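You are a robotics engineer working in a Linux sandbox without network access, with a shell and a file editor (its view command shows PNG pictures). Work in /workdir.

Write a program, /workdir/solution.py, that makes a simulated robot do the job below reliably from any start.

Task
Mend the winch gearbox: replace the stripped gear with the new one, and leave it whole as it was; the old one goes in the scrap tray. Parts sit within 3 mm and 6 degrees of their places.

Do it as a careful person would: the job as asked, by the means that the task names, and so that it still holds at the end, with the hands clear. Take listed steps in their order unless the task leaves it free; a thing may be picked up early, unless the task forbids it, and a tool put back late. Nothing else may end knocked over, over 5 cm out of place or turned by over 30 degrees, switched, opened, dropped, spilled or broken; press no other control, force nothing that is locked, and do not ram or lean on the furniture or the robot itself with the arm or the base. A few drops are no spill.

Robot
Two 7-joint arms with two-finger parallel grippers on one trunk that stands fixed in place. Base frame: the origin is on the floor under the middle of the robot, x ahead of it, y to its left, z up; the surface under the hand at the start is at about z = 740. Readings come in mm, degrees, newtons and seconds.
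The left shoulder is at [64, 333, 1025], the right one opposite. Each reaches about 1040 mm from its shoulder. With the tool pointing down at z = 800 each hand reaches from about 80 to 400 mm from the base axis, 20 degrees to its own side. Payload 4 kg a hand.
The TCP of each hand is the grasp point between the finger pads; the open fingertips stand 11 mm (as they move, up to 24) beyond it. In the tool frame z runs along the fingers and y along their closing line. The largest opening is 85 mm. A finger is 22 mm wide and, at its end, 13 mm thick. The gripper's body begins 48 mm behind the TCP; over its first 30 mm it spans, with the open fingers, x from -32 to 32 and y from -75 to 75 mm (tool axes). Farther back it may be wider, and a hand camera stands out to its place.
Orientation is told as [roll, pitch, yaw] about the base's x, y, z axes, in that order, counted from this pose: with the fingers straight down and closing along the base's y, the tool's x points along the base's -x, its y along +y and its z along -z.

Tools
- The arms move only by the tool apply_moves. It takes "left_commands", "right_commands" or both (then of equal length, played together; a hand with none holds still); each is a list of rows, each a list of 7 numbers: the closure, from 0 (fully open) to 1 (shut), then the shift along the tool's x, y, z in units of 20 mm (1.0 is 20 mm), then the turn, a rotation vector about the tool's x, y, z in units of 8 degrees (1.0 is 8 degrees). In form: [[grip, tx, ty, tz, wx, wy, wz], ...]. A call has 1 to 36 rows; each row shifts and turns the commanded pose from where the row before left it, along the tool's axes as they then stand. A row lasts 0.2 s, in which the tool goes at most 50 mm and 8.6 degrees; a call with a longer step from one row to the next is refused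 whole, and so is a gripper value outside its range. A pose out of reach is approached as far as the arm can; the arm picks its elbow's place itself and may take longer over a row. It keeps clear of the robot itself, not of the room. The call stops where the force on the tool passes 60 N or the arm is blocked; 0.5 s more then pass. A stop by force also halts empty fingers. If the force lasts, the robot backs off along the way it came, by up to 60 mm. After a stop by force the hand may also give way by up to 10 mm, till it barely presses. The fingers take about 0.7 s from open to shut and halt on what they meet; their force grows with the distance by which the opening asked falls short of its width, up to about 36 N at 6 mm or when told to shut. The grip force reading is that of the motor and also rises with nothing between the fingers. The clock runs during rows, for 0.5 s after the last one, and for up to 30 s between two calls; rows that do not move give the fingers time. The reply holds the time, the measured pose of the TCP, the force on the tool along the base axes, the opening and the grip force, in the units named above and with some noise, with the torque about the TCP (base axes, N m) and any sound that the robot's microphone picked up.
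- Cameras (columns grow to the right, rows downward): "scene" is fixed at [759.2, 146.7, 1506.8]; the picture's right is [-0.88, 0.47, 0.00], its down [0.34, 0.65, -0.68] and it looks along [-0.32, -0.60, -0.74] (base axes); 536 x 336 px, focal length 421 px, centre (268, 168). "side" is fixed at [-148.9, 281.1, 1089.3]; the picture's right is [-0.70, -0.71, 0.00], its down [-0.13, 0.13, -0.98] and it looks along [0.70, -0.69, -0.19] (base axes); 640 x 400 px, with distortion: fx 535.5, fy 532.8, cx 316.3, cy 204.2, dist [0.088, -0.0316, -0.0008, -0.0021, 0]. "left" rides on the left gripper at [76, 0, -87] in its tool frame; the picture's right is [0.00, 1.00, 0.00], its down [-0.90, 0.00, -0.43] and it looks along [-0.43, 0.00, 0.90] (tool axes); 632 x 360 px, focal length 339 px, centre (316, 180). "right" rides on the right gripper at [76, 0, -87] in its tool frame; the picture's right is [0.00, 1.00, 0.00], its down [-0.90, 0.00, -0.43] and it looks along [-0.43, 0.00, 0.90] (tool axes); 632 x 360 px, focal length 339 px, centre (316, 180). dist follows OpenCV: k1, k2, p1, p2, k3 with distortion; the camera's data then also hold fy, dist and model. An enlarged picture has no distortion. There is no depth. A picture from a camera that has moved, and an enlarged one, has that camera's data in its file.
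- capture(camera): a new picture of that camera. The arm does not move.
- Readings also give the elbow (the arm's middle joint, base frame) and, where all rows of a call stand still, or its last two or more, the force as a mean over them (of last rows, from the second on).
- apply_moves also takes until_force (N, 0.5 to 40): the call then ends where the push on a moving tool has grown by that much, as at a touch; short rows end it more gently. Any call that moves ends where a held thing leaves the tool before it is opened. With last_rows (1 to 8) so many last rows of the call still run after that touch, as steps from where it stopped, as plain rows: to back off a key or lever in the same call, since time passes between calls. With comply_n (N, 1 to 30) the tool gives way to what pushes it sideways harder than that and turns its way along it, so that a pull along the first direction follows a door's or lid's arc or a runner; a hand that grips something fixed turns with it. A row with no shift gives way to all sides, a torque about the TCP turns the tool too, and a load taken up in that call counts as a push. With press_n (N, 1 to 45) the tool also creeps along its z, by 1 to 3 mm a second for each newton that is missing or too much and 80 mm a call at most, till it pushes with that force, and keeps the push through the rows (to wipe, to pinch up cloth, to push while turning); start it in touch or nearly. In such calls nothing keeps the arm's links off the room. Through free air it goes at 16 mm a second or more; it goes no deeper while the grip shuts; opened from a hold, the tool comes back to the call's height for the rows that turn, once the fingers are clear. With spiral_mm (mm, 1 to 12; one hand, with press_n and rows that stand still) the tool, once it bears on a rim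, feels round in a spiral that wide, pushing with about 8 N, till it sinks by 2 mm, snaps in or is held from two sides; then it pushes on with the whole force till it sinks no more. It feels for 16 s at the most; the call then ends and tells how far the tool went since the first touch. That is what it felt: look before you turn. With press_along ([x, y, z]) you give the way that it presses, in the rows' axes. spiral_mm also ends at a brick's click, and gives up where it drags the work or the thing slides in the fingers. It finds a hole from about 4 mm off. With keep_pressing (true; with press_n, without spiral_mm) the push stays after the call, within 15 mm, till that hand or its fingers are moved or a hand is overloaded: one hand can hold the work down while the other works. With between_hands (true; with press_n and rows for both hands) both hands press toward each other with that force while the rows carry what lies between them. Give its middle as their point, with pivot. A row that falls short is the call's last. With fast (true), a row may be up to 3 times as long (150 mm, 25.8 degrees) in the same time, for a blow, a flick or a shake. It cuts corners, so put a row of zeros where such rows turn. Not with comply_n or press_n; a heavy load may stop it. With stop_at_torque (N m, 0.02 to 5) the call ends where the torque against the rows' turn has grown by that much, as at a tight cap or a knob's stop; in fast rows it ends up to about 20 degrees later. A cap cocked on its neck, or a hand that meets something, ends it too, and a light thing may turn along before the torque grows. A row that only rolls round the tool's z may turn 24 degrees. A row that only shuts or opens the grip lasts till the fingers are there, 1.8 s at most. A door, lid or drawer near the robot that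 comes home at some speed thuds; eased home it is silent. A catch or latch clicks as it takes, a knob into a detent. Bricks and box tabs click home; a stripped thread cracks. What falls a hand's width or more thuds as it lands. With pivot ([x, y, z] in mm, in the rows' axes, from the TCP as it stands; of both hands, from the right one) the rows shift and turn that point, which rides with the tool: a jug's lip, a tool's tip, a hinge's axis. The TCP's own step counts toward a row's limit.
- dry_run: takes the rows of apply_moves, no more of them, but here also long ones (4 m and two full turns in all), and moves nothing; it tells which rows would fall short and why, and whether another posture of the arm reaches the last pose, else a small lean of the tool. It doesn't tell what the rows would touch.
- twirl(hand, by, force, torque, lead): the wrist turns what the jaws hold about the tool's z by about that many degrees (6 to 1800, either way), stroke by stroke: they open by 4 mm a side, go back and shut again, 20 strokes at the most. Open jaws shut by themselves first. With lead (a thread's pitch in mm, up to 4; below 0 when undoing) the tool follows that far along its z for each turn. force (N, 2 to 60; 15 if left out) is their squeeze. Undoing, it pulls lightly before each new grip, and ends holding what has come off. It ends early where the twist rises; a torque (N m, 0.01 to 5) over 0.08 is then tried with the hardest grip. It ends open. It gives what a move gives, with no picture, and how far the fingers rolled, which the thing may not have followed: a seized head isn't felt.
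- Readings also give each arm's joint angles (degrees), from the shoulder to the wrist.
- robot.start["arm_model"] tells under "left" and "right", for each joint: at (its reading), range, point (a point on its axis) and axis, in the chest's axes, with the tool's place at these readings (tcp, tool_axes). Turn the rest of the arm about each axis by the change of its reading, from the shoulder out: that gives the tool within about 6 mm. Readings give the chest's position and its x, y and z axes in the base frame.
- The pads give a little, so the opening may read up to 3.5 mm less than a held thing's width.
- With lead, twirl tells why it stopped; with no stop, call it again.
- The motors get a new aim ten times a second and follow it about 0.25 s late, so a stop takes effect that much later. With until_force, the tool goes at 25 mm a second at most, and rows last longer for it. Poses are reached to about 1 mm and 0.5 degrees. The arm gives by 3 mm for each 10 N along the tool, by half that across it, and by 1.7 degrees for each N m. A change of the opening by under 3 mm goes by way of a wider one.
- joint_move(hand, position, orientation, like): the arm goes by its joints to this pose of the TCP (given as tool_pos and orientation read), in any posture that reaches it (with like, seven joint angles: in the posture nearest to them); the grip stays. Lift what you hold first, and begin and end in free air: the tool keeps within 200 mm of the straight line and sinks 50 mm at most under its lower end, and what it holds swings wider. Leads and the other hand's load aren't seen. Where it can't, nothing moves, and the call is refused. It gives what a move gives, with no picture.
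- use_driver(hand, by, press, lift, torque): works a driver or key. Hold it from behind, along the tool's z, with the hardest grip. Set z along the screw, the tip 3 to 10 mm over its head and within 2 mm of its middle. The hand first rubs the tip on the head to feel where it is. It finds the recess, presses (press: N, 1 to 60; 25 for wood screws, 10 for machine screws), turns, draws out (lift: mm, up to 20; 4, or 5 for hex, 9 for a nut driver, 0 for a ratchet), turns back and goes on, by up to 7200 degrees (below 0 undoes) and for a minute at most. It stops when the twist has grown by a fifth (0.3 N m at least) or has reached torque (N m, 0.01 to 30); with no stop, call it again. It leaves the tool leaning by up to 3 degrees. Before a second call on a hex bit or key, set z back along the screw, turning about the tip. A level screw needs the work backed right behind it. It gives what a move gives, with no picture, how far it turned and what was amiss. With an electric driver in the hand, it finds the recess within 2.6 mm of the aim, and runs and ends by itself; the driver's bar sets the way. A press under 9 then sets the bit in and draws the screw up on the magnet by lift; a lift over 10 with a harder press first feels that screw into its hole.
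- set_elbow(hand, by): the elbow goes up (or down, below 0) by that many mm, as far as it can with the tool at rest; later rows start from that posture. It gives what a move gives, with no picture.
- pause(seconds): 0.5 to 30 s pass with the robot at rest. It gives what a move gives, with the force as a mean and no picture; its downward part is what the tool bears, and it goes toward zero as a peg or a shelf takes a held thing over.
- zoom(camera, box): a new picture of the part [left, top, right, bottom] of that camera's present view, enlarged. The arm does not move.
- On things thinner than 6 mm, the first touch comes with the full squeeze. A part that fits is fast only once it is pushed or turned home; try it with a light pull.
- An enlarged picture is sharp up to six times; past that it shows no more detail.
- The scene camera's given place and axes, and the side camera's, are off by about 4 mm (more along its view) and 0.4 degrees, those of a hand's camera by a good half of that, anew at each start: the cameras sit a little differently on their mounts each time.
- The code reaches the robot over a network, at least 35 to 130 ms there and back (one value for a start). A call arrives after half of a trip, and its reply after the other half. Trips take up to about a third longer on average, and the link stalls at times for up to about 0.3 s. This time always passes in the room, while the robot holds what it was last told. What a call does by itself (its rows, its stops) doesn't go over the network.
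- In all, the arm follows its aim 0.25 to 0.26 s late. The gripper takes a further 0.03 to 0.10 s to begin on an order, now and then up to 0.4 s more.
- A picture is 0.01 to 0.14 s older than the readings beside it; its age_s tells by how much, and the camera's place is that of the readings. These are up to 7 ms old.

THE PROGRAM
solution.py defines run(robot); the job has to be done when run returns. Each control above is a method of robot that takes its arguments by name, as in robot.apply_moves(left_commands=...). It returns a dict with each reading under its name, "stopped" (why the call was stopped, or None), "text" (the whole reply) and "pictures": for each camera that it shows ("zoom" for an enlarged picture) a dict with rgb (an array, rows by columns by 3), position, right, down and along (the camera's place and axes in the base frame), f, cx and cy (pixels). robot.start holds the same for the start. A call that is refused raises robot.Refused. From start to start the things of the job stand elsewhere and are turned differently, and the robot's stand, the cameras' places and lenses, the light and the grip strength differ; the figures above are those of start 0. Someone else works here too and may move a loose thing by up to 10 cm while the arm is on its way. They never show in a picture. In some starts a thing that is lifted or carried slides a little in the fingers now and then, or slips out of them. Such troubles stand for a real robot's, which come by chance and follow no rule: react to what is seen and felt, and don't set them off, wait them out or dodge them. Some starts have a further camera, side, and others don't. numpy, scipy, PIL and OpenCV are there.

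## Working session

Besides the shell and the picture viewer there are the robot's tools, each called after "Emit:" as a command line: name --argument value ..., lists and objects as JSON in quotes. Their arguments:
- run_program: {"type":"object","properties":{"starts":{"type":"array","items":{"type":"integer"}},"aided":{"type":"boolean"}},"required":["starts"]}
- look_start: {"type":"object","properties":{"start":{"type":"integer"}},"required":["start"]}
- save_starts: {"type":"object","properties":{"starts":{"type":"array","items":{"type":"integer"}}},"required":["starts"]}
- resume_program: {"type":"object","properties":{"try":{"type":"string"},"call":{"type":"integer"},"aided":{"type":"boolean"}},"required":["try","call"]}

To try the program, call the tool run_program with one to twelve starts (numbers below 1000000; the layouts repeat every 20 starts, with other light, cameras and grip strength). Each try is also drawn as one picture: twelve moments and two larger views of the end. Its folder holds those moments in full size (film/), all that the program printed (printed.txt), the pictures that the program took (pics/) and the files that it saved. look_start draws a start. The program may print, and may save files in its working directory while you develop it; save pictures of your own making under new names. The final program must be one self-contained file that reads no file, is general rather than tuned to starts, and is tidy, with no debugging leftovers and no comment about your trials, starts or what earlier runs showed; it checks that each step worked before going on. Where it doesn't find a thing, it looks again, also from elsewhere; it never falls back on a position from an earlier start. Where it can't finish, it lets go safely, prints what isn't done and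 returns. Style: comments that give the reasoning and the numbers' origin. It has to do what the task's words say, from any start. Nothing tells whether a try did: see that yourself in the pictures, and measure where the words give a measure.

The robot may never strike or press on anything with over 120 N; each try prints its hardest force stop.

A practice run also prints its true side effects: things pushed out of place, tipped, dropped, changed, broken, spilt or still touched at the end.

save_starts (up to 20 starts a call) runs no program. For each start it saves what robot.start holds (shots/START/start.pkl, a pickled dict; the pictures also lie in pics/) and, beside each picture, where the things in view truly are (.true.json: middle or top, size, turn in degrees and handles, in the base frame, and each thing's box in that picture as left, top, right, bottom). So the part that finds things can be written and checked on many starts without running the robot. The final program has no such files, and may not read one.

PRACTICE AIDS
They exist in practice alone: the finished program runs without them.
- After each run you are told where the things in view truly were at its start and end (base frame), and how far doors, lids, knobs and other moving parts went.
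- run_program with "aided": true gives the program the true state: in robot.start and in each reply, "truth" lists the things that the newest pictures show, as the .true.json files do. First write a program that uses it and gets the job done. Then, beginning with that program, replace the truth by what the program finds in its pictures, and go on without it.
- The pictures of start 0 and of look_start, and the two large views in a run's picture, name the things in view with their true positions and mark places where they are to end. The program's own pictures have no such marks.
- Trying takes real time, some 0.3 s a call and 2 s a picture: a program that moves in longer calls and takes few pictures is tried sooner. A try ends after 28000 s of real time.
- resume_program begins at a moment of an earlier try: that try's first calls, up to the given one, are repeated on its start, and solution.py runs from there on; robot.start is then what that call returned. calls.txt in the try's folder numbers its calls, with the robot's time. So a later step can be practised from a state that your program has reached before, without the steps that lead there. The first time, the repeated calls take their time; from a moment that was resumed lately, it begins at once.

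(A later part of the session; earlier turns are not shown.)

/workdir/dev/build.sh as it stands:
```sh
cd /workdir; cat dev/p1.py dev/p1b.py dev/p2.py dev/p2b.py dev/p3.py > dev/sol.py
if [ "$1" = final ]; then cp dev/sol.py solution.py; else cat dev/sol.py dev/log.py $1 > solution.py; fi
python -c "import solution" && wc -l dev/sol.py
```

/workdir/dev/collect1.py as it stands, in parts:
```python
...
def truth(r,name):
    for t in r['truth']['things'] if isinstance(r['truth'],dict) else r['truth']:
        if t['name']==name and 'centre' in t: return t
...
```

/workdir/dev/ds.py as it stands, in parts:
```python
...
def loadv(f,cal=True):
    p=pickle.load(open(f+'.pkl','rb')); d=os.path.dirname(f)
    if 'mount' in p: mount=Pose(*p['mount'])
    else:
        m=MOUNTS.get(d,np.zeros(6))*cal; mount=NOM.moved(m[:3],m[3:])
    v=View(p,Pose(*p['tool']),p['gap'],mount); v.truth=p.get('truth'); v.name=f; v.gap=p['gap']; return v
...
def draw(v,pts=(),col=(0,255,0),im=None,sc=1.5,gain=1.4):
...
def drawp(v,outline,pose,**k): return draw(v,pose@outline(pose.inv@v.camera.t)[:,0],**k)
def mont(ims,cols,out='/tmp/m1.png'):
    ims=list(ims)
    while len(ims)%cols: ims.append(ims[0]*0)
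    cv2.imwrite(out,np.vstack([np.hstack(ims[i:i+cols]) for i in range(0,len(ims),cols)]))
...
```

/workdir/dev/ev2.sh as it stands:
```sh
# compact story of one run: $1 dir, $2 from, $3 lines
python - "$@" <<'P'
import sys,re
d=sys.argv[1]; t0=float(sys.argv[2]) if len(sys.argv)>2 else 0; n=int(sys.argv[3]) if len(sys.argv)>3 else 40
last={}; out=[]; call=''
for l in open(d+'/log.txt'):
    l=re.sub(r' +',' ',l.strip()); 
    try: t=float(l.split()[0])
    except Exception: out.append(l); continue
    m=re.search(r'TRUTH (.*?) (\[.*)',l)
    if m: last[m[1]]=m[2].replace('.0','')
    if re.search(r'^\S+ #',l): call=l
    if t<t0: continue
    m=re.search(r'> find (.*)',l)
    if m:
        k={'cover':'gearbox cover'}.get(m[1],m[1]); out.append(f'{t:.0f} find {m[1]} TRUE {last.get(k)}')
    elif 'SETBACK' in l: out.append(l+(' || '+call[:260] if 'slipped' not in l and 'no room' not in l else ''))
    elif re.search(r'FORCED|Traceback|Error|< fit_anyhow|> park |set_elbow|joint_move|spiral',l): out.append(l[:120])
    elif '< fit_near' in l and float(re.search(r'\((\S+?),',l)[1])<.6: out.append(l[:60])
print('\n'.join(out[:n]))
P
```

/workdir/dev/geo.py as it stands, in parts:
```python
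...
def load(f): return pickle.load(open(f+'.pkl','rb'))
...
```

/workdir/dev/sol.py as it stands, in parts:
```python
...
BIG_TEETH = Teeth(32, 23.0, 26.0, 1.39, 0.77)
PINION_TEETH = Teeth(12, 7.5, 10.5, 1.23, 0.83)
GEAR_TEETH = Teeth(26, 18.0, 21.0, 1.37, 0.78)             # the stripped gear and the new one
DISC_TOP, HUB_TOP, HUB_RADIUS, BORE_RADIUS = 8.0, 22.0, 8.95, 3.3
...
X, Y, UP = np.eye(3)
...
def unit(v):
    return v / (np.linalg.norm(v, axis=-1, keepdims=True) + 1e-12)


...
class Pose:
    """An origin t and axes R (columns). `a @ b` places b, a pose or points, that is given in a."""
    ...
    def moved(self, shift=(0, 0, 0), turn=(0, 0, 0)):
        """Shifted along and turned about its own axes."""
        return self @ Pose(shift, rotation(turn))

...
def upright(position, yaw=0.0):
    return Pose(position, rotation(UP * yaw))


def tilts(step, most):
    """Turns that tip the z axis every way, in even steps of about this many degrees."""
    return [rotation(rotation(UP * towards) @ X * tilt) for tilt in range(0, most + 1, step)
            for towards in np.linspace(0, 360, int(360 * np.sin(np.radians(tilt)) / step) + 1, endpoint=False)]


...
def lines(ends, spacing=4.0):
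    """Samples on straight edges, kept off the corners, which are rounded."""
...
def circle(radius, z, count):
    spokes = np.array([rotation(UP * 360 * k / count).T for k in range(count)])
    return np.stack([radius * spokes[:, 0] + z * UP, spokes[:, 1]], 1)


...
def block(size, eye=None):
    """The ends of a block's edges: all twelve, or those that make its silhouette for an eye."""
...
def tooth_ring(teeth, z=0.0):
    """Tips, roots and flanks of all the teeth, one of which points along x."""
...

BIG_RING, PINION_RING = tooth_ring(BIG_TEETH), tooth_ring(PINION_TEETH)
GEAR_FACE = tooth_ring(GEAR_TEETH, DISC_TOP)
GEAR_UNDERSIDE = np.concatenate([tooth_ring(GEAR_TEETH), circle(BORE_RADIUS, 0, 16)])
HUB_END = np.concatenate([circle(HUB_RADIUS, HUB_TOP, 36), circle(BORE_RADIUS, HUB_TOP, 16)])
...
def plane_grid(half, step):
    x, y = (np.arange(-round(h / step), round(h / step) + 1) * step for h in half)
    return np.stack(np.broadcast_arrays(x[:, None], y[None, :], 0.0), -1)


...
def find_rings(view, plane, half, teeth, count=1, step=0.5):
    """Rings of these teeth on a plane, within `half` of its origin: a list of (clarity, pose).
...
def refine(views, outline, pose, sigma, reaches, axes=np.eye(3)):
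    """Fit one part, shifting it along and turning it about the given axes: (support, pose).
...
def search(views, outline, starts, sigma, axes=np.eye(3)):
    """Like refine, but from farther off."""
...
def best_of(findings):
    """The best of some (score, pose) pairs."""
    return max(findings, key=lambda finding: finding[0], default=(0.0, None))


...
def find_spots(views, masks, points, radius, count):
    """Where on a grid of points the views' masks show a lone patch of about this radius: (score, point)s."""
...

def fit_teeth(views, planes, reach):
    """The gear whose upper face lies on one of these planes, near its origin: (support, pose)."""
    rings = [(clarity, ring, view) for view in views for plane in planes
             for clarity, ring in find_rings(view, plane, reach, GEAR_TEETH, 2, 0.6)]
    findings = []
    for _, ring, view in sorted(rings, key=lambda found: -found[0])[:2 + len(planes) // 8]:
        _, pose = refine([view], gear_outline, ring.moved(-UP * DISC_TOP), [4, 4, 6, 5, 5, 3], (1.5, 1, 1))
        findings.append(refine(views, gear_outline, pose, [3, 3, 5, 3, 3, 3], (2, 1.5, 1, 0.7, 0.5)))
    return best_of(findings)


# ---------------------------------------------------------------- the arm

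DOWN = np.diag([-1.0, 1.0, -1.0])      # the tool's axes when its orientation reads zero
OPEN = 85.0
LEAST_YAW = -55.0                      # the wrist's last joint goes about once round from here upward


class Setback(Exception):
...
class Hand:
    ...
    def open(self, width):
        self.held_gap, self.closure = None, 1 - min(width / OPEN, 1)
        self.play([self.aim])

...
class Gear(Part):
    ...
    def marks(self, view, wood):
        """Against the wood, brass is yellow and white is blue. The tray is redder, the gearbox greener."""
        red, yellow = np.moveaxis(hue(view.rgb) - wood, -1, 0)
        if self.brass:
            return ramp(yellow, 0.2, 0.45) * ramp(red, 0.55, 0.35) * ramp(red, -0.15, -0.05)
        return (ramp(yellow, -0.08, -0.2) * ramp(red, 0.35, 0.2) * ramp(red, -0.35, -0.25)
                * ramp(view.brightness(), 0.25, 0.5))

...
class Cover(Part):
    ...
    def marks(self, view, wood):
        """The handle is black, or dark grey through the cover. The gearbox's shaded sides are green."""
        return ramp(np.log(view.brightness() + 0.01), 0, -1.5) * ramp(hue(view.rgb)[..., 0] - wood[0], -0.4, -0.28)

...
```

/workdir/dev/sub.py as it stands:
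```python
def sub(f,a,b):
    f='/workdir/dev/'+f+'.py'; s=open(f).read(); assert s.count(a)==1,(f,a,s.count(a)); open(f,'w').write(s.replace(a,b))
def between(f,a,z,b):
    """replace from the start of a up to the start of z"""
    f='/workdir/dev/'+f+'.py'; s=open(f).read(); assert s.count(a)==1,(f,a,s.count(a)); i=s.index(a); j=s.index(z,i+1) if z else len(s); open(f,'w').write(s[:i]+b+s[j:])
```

```bash
cd /workdir; for s in 232 307; do echo == $s; bash dev/ev2.sh runs/020_start$s 100 400 | grep -A26 "FORCED DROP new" | cut -c1-250; done; grep -c set_elbow runs/020_*/log.txt;  grep -c joint_move runs/020_*/log.txt; grep -h "> fit_anyhow" runs/020_start230/log.txt | sed -n '8p;14p' | cut -c1-60; grep -A12 "FORCED DROP new" runs/020_start232/log.txt >/dev/null; for s in 232 307; do grep -A60 "FORCED DROP new" runs/020_start$s/log.txt | grep "> fit_anyhow" | head -2 | cut -c1-90; done
```

```text
== 232
206.7 FORCED DROP new
210.9 SETBACK the part slipped out of the fingers
214 find new gear TRUE [709, -434, 753] yaw 9 tilt 125
226.6 < fit_anyhow (0.40,<[ 695.9 -412.9 782.7] y-40.4 t106.1>) cpu 12.6
248.6 < fit_anyhow (0.13,<[ 645.1 -473.5 772.9] y-30.7 t74.9>) cpu 12.6
270.6 < fit_anyhow (0.90,<[ 657.4 -478.2 818.3] y-0.3 t78.8>) cpu 10.3
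295.8 < fit_anyhow (0.36,<[ 454.6 -201.5 789.4] y-16.2 t125.5>) cpu 10.5
317.0 < fit_anyhow (0.34,<[ 284. -544.1 841.9] y-2.7 t58.2>) cpu 11.9
340.6 < fit_anyhow (0.34,<[ 287.6 -160. 810.7] y146.5 t104.4>) cpu 11.3
367.0 < fit_anyhow (0.55,<[ 805.5 -515.5 789. ] y81.8 t120.2>) cpu 12.3
388.8 < fit_anyhow (0.50,<[ 799.2 -321.3 792.8] y-37.0 t125.8>) cpu 10.8
408.6 < fit_anyhow (0.46,<[ 811.7 -185. 778.1] y-160.0 t19.4>) cpu 9.9
408.6 > park new gear
423.6 SETBACK the hand has no room for the new gear
428 find new gear TRUE [709, -434, 753] yaw 9 tilt 125
433.9 < fit_near (0.08,<[ 790.6 -518.7 768.3] y75.8 t119.5>)
446.1 < fit_anyhow (0.40,<[ 696.6 -412.7 781.8] y-74.9 t104.6>) cpu 10.6
465.6 < fit_anyhow (0.12,<[ 646. -475.8 766.3] y4.2 t78.0>) cpu 9.9
484.0 < fit_anyhow (0.55,<[ 804.4 -515.7 791.4] y147.2 t121.3>) cpu 10.5
484.0 > park new gear
484.0 SETBACK the hand has no room for the new gear
499 find new gear TRUE [709, -434, 753] yaw 9 tilt 125
504.1 < fit_near (0.09,<[ 784.8 -512.3 778.6] y153.3 t121.7>
516.3 < fit_anyhow (0.40,<[ 682.3 -413.8 779.9] y-8.0 t82.1>) cpu 9.4
534.6 < fit_anyhow (0.11,<[ 657. -466.4 763.6] y114.8 t105.5>) cpu 9.7
552.6 < fit_anyhow (0.54,<[ 803.1 -515.6 792.1] y81.0 t119.6>) cpu 10.1
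552.6 > park new gear
== 307
207.2 FORCED DROP new
213.7 SETBACK the part slipped out of the fingers
216 find new gear TRUE [483, -435, 753] yaw -14 tilt 127
234.4 < fit_anyhow (0.45,<[ 489.1 -440.8 758.5] y-113.6 t125.6>) cpu 12.5
257.2 < fit_anyhow (0.11,<[ 551.5 -422.4 759.2] y113.9 t96.9>) cpu 12.7
279.4 < fit_anyhow (0.34,<[ 591.2 -358.9 763.2] y20.7 t80.2>) cpu 11.9
306.3 < fit_anyhow (0.35,<[ 349.2 -150.1 766. ] y-78.4 t106.1>) cpu 10.4
326.1 < fit_anyhow (0.16,<[ 226.6 -150.6 799.5] y-87.7 t92.3>) cpu 12.5
349.0 < fit_anyhow (0.44,<[ 195.6 -521.2 728.5] y8.4 t36.7>) cpu 11.5
375.6 < fit_anyhow (0.33,<[ 702.6 -134.5 766.9] y-29.2 t77.6>) cpu 12.1
402.2 < fit_anyhow (0.29,<[ 455.8 -561.4 759.9] y7.0 t98.2>) cpu 11.0
424.3 < fit_anyhow (0.18,<[ 587.5 -217.1 739.4] y3.4 t56.5>) cpu 9.3
447.2 < fit_anyhow (0.45,<[ 198.6 -525. 783.3] y68.9 t148.7>) cpu 10.6
467.8 < fit_anyhow (0.15,<[ 222.2 -175.7 792.4] y-6.9 t82.5>) cpu 10.2
488.0 < fit_anyhow (0.47,<[ 347.1 -150. 771.5] y29.2 t141.5>) cpu 10.5
488.0 SETBACK the new gear was not found || 488.0 #192 9 [366.7, -166.2, 883.7] [0.0, -0.1, 0.1] F [-0.7, 0.3, -0.1] gap 85.3 elb 461/195 J81,38,80,120,-44,60,-158
502 find new gear TRUE [483, -435, 753] yaw -14 tilt 127
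516.2 < fit_anyhow (0.45,<[ 488.6 -440.7 760.5] y-92.4 t126.1>) cpu 9.6
535.6 < fit_anyhow (0.14,<[ 547.4 -425.3 763.5] y4.0 t74.9>) cpu 9.7
554.8 < fit_anyhow (0.44,<[ 710.2 -264.6 788.3] y17.4 t120.6>) cpu 9.9
579.9 < fit_anyhow (0.35,<[ 348.6 -150.4 765.4] y-74.2 t104.0>) cpu 9.9
600.5 < fit_anyhow (0.43,<[ 195. -523.9 725.9] y28.9 t37.7>) cpu 10.0
621.1 < fit_anyhow (0.19,<[ 213. -144.9 791.9] y7.3 t80.5>) cpu 10.1
646.1 < fit_anyhow (0.34,<[ 591.4 -359.4 768. ] y-48.7 t82.3>) cpu 9.6
665.3 < fit_anyhow (0.34,<[ 705.4 -127.7 765.6] y29.8 t84.5>) cpu 9.1
688.5 < fit_anyhow (0.29,<[ 455.7 -562.6 756.5] y14.7 t88.3>) cpu 9.1
708.4 < fit_anyhow (0.17,<[ 587.4 -214.5 740.1] y-14.7 t56.7>) cpu 9.0
runs/020_start221/log.txt:2
runs/020_start222/log.txt:0
runs/020_start224/log.txt:0
runs/020_start225/log.txt:0
runs/020_start227/log.txt:2
runs/020_start230/log.txt:0
runs/020_start232/log.txt:0
runs/020_start307/log.txt:0
runs/020_start221/log.txt:0
runs/020_start222/log.txt:0
runs/020_start224/log.txt:0
runs/020_start225/log.txt:0
runs/020_start227/log.txt:0
runs/020_start230/log.txt:1
runs/020_start232/log.txt:1
runs/020_start307/log.txt:1
 410.4   > fit_anyhow (v50,v51,v52) (.,.,.) [ 530.1 -326.5  
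 602.1   > fit_anyhow (v77,v78,v79) (.,.,.) [ 564.1 -194.5  
 226.6   > fit_anyhow (v33,v34,v35) (.,.,.) [ 687.9 -408.7  783.9]
 248.6   > fit_anyhow (v36,v37,v38) (.,.,.) [ 633.9 -472.7  787.9]
 234.4   > fit_anyhow (v32,v33,v34) (.,.,.) [ 481.9 -434.1  758.1]
 257.2   > fit_anyhow (v35,v36,v37) (.,.,.) [ 537.9 -422.1  782.1]
```

```bash
cd /workdir; cat > dev/t_b.py <<'E'
from ds import *
ims=[]
for a in sys.argv[1:]:
    d,n,br=a.split(':'); n=int(n)
    g=Gear('g',br=='b')
    for i in range(3):
        v=loadv(f'runs/{d}/v{n+i:02d}'); wood=pickle.load(open(v.name+'.pkl','rb'))['wood']
        im=draw(v,sc=1); m=g.marks(v,wood)
        ims.append(np.hstack([im[:,130:500],np.uint8(np.dstack([m*255]*3))[:,130:500]]))
mont(ims,3); im=cv2.imread('/tmp/m1.png'); cv2.imwrite('/tmp/m1.png',cv2.resize(im,None,fx=.8,fy=.8,interpolation=cv2.INTER_AREA))
E
python dev/t_b.py 020_start230:50:w 020_start230:77:w 020_start232:33:w 020_start307:32:w
```

```text
(no output)
```

View /tmp/m1.png

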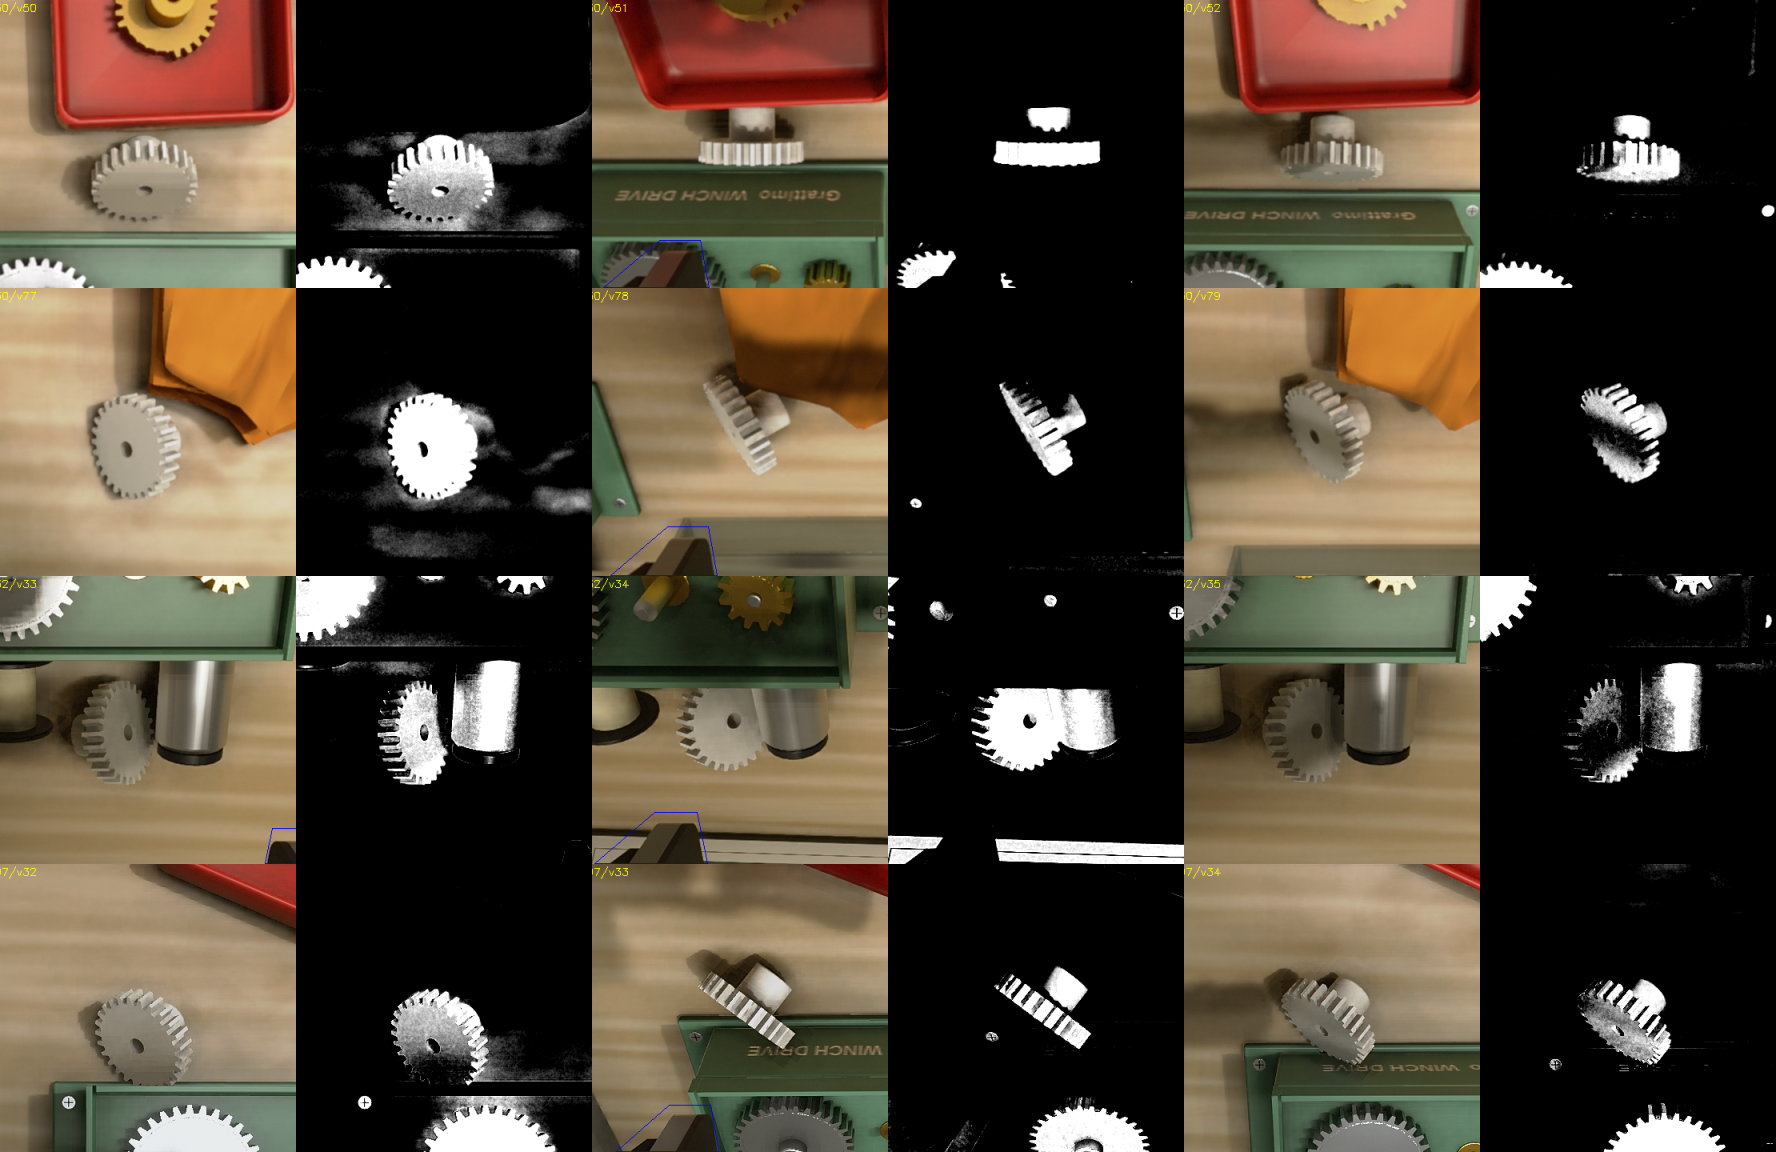

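```bash
cd /workdir; head -5 dev/t_sil.py | cut -c1-400; grep "> fit_anyhow" runs/020_start222/log.txt | sed -n '4p;7p;10p' | cut -c1-90; cat > dev/t_c.py <<'E'
from ds import *
import sol
np.set_printoptions(precision=1,suppress=True,linewidth=200)
for a in sys.argv[1:]:
    d,n,br=a.split(':'); n=int(n)
    views=[loadv(f'runs/{d}/v{n+i:02d}') for i in range(3)]
    tr=views[2].truth['stripped gear' if br=='b' else 'new gear']; c=np.array(tr['centre'])
    print(a,c,tr['tilt'])
    for v in views:
        eye=unit(v.camera.t-c); res=[]
        t0=time.time()
        for R in tilts(12,108):
            if R[:,2]@eye>0.35:
                for cl,ring in find_rings(v,Pose(c+eye*6,R),20,GEAR_TEETH,1,0.6): res.append((cl,ring))
        res.sort(key=lambda r:-r[0])
        print('  ',len(res),'%.1fs'%(time.time()-t0),' | '.join('%.2f %s inc%.0f t%.0f'%(cl,r.t-c,np.degrees(np.arccos(r.R[:,2]@eye)),r.tilt) for cl,r in res[:3]))
E
OMP_NUM_THREADS=1 python dev/t_c.py 020_start230:50:w 020_start230:77:w 020_start232:33:w 020_start307:32:w
```

```text
from ds import *
np.set_printoptions(precision=1,suppress=True,linewidth=200)
cases=[('017_start221',21,'stripped gear',[486.1,-460.7,751.7]),('017_start223',34,'stripped gear',[530.1,-398.3,759.7]),('017_start230',45,'new gear',[492.1,-344.4,774.1]),('017_start232',32,'new gear',[734,-514,750]),('017_start232',37,'new gear',[636,-470,790]),('017_start221',27,'stripped gear',[594.1,-270.7,743.7])]
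ims=[]
for d,n,name,spot in cases:
 269.3   > fit_anyhow (v32,v33,v34) (.,.,.) [ 629.8 -484.4  792.3]
 373.2   > fit_anyhow (v47,v48,v49) (.,.,.) [ 469.8 -544.4  768.3]
 471.6   > fit_anyhow (v62,v63,v64) (.,.,.) [ 465.8 -544.4  768.3]
020_start230:50:w [ 527. -329.  754.] 124
   96 3.0s 0.28 [ 6.9 -3.8 -1.6] inc41 t48 | 0.27 [ 6.9  3.1 -1.4] inc43 t48 | 0.25 [ 8.9 -4.8 -9.9] inc52 t60
   96 3.0s 0.20 [13.3  0.9  4.5] inc46 t12 | 0.19 [ 1.  10.7 18.3] inc44 t84 | 0.18 [-1.8 -4.  13.1] inc62 t60
   99 3.1s 0.21 [15.6  6.3  9.4] inc13 t12 | 0.21 [17.   4.3  6.6] inc19 t12 | 0.21 [ -9.9 -11.9   2.7] inc51 t36
020_start230:77:w [ 563. -191.  754.] 124
   99 3.3s 0.29 [ 0.8 -6.2  9.1] inc44 t36 | 0.29 [ 0.  -7.1 -0.6] inc39 t48 | 0.26 [ 6.4 -4.8 -1.3] inc39 t48
   97 3.1s 0.17 [ 9.5  0.7 -1.3] inc68 t36 | 0.16 [-2.6  1.7  4.5] inc66 t96 | 0.16 [-8.4 -3.3 -0.4] inc68 t48
   98 3.1s 0.23 [ 3.3 -8.7 -5.1] inc55 t48 | 0.20 [-19.6   2.5  -5.9] inc58 t60 | 0.19 [ 0.4 -8.9 -4.2] inc50 t48
020_start232:33:w [ 709. -434.  753.] 125
   98 3.3s 0.25 [-5.8  4.6 18.6] inc63 t72 | 0.22 [-7.4  4.8 22.2] inc67 t72 | 0.20 [ 1.9  8.  -4.5] inc58 t60
   97 3.1s 0.34 [2.3 6.9 2. ] inc28 t48 | 0.32 [0.5 5.2 2.7] inc32 t60 | 0.31 [-3.9  7.4  6.9] inc39 t48
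   96 2.9s 0.32 [-4.9  8.  12.9] inc50 t48 | 0.29 [ 2.   9.  -1.3] inc39 t48 | 0.28 [ 1.2  6.2 -0.6] inc48 t60
020_start307:32:w [ 483. -435.  753.] 127
   99 3.0s 0.33 [ 4.9 -5.3 -1.3] inc41 t48 | 0.27 [ 2.4 -3.6  8.2] inc43 t36 | 0.26 [ 2.  -7.2 -1.3] inc42 t48
   95 2.9s 0.17 [ 4.8 10.9  9.1] inc67 t36 | 0.17 [ 8.8 -0.9  9.1] inc42 t36 | 0.17 [-8.5 -0.3 28.9] inc60 t96
   99 3.0s 0.21 [ 6.4 -8.5 -7.1] inc59 t48 | 0.20 [13.  -3.5 -9.1] inc63 t48 | 0.18 [ 4.  -2.1 25.1] inc54 t72
```

```bash
cd /workdir/dev; python - <<'E'
from sub import *
sub('p1','circle(BORE_RADIUS, 0, 16)])','circle(BORE_RADIUS, 0, 52)])    # weighs as much as the hub')
between('p1b','def fit_teeth(',None,'''def fit_teeth(views, planes, reach):
    """The gear that has a face on one of these planes, near its origin: (support, pose).

    Teeth show only in views that look at the face by 20 degrees at least. It may be either face.
    """
    def facing(plane):
        return [view for view in views if unit(view.camera.t - plane.t) @ plane.R[:, 2] > 0.35]

    rings = [(clarity, ring, view) for plane in planes for view in facing(plane)
             for clarity, ring in find_rings(view, plane, reach, GEAR_TEETH, 1, 0.6)]
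    findings = []
    for _, ring, view in sorted(rings, key=lambda found: -found[0])[:2 + len(planes) // 20]:
        _, ring = search([view], lambda eye: GEAR_RING, [ring], np.array([1, 1, 4, 4, 4, 2]),
                         upright(ring.t).R @ view.camera.R)
        for pose in (ring.moved(-UP * DISC_TOP), ring.moved(turn=X * 180)):
            findings.append(refine(facing(ring), gear_outline, pose, [3, 3, 5, 3, 3, 3], (2, 1.5, 1, 0.7, 0.5)))
    return best_of(findings)
''')
sub('p1','BIG_RING, PINION_RING = tooth_ring(BIG_TEETH), tooth_ring(PINION_TEETH)','BIG_RING, PINION_RING, GEAR_RING = map(tooth_ring, (BIG_TEETH, PINION_TEETH, GEAR_TEETH))')
sub('p1','np.concatenate([tooth_ring(GEAR_TEETH), circle','np.concatenate([GEAR_RING, circle')
sub('p1b','upright(ring.t).R @ view.camera.R','view.camera.R')
E
cd ..; bash dev/build.sh; cat > dev/t_c.py <<'E'
from ds import *
import sol
np.set_printoptions(precision=1,suppress=True,linewidth=200)
ims=[]
for a in sys.argv[1:]:
    d,n,br=a.split(':'); n=int(n)
    views=[loadv(f'runs/{d}/v{n+i:02d}') for i in range(3)]
    tr=views[2].truth['stripped gear' if br=='b' else 'new gear']; c=np.array(tr['centre'])
    g=Gear('g',br=='b'); wood=pickle.load(open(views[0].name+'.pkl','rb'))['wood']
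    masks=[g.marks(v,wood) for v in views]; place=views[2].tool.t-UP*115
    space = plane_grid((30, 30), 2.0)[:, :, None] + np.arange(-26, 60, 2.0)[:, None] * UP + place
    spot=find_spots(views,masks,space,17,1)[0][1]
    t0=time.time(); s,p=fit_teeth(views,[Pose(spot,R) for R in tilts(12,108)],20)
    print(a,tr['tilt'],'spot',spot-c,'%.2f'%s,p@(UP*11)-c,'%.0f'%p.tilt,'%.1fs'%(time.time()-t0))
    ims.append(np.hstack([drawp(v,gear_outline,p,sc=1)[60:300,196:436] for v in views]))
mont(ims,2)
E
OMP_NUM_THREADS=1 python dev/t_c.py 020_start230:50:w 020_start230:77:w 020_start232:33:w 020_start307:32:w 020_start222:32:b 020_start222:47:b 017_start221:21:b 017_start223:34:b 017_start230:45:w 017_start232:32:w
```

```text
1287 dev/sol.py
020_start230:50:w 124 spot [2.1 3.2 3.5] 0.66 [ 0.4  0.1 -2. ] 124 22.6s
020_start230:77:w 124 spot [ 1.5 -2.6  3.6] 0.65 [-0.  -0.5 -0.5] 124 24.8s
020_start232:33:w 125 spot [-20.5  26.3  30.1] 0.19 [-3.5 14.8  8.1] 129 27.3s
020_start307:32:w 127 spot [26.2 12.  58.5] 0.41 [19.4 20.1 54.2] 108 23.5s
020_start222:32:b 110 spot [-5.2  1.8  0.4] 0.69 [-0.5  0.3 -0.2] 110 23.4sTraceback (most recent call last):
  File "/workdir/dev/t_c.py", line 13, in <module>
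    t0=time.time(); s,p=fit_teeth(views,[Pose(spot,R) for R in tilts(12,108)],20)
                        ~~~~~~~~~^^^^^^^^^^^^^^^^^^^^^^^^^^^^^^^^^^^^^^^^^^^^^^^^
  File "/workdir/dev/sol.py", line 553, in fit_teeth
    findings.append(refine(facing(ring), gear_outline, pose, [3, 3, 5, 3, 3, 3], (2, 1.5, 1, 0.7, 0.5)))
                    ~~~~~~^^^^^^^^^^^^^^^^^^^^^^^^^^^^^^^^^^^^^^^^^^^^^^^^^^^^^^^^^^^^^^^^^^^^^^^^^^^^^
  File "/workdir/dev/sol.py", line 364, in refine
    x, support = fit(views, scene, [*sigma, *np.full(2 * len(views), 0.3 * (len(views) > 1))], reaches)
                 ~~~^^^^^^^^^^^^^^^^^^^^^^^^^^^^^^^^^^^^^^^^^^^^^^^^^^^^^^^^^^^^^^^^^^^^^^^^^^^^^^^^^^^
  File "/workdir/dev/sol.py", line 352, in fit
    return x, backed / max(visible, 30 * len(views))
              ~~~~~~~^~~~~~~~~~~~~~~~~~~~~~~~~~~~~~~
ZeroDivisionError: division by zero
```

View /tmp/m1.png

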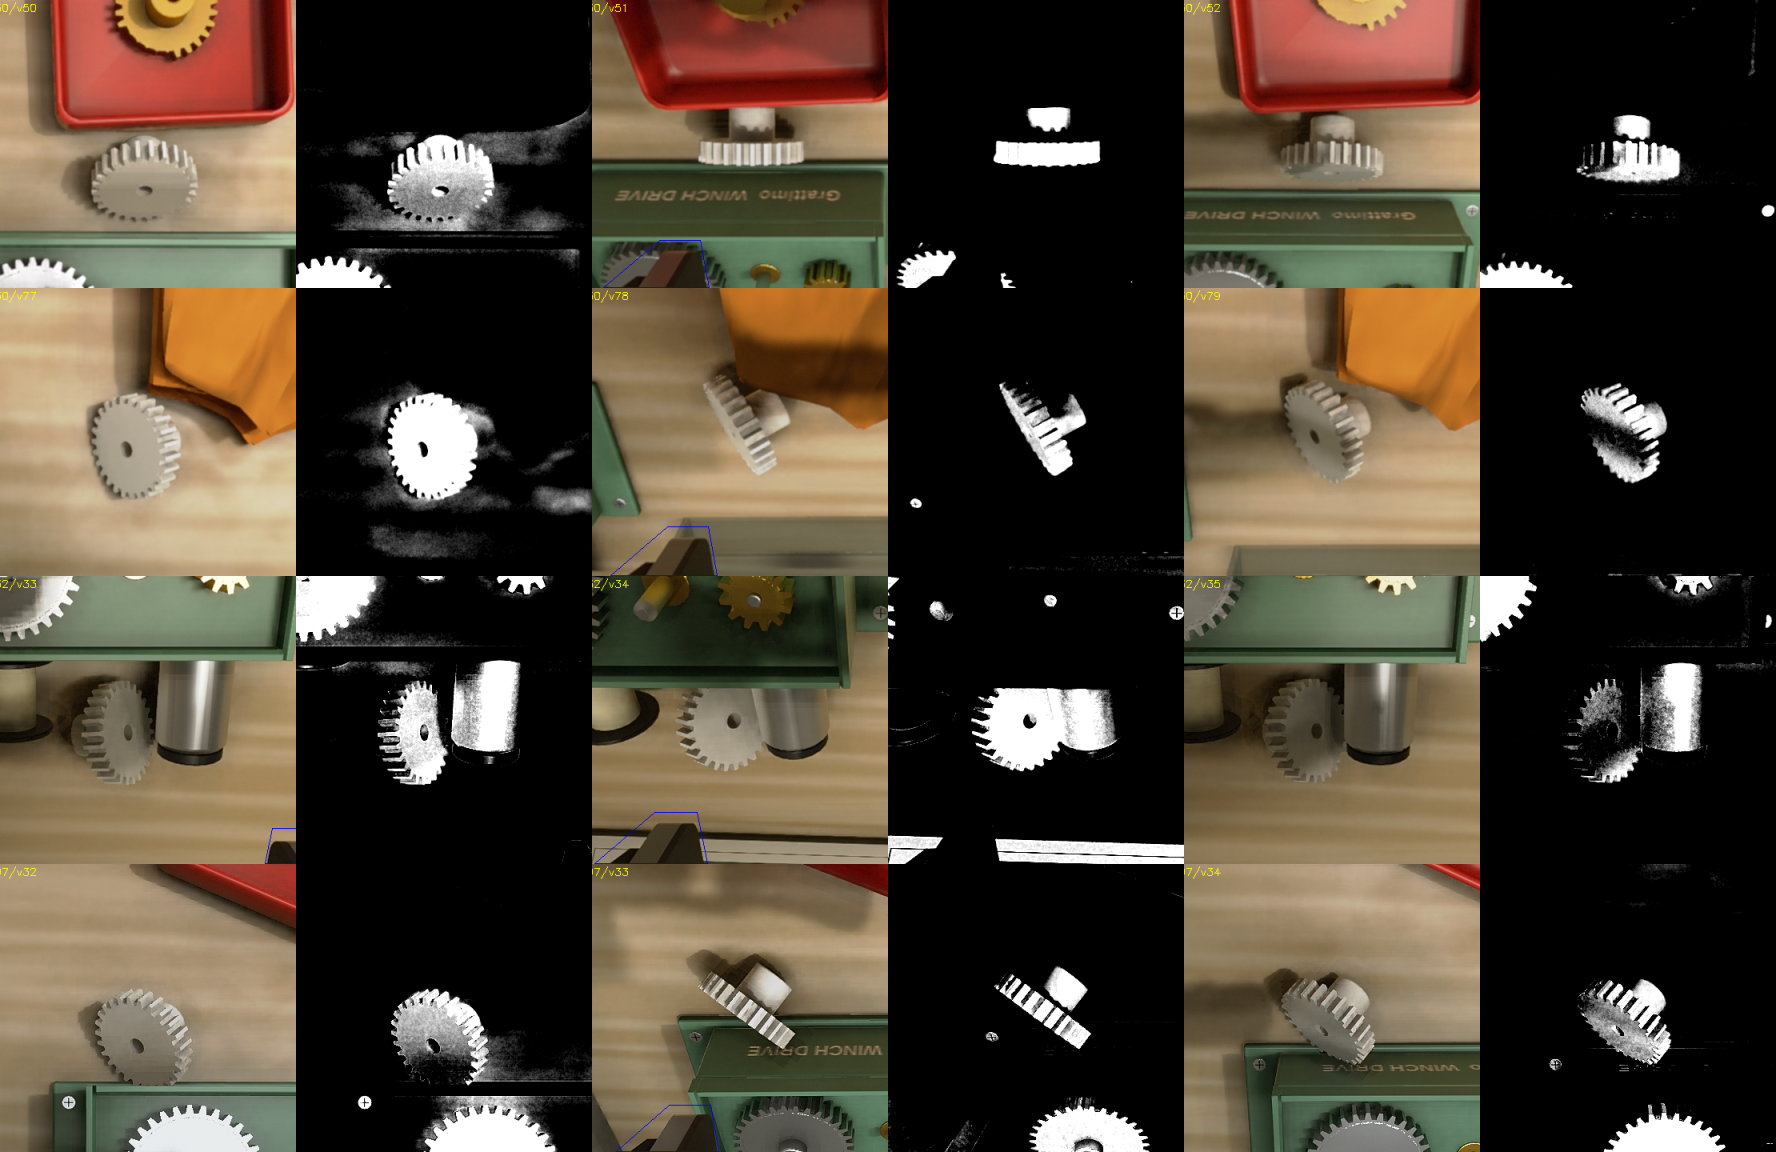

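```bash
cd /workdir; cat > dev/t_d.py <<'E'
from ds import *
ims=[]
for n in (33,34,35):
    v=loadv(f'runs/020_start232/v{n}'); box=Pose(*pickle.load(open(v.name+'.pkl','rb'))['box'])
    im=None
    for at,size in (((55,42.5,0),(22,13,8,34)),((48,-30,0),(15,17,3,37)),((0,0,0),(38,80,0,4))):
        im=draw(v,box.moved(at)@lines(block(size),2)[:,0],im=im,sc=1)
    ims.append(im)
mont(ims,3)
E
python dev/t_d.py
```

```text
(no output)
```

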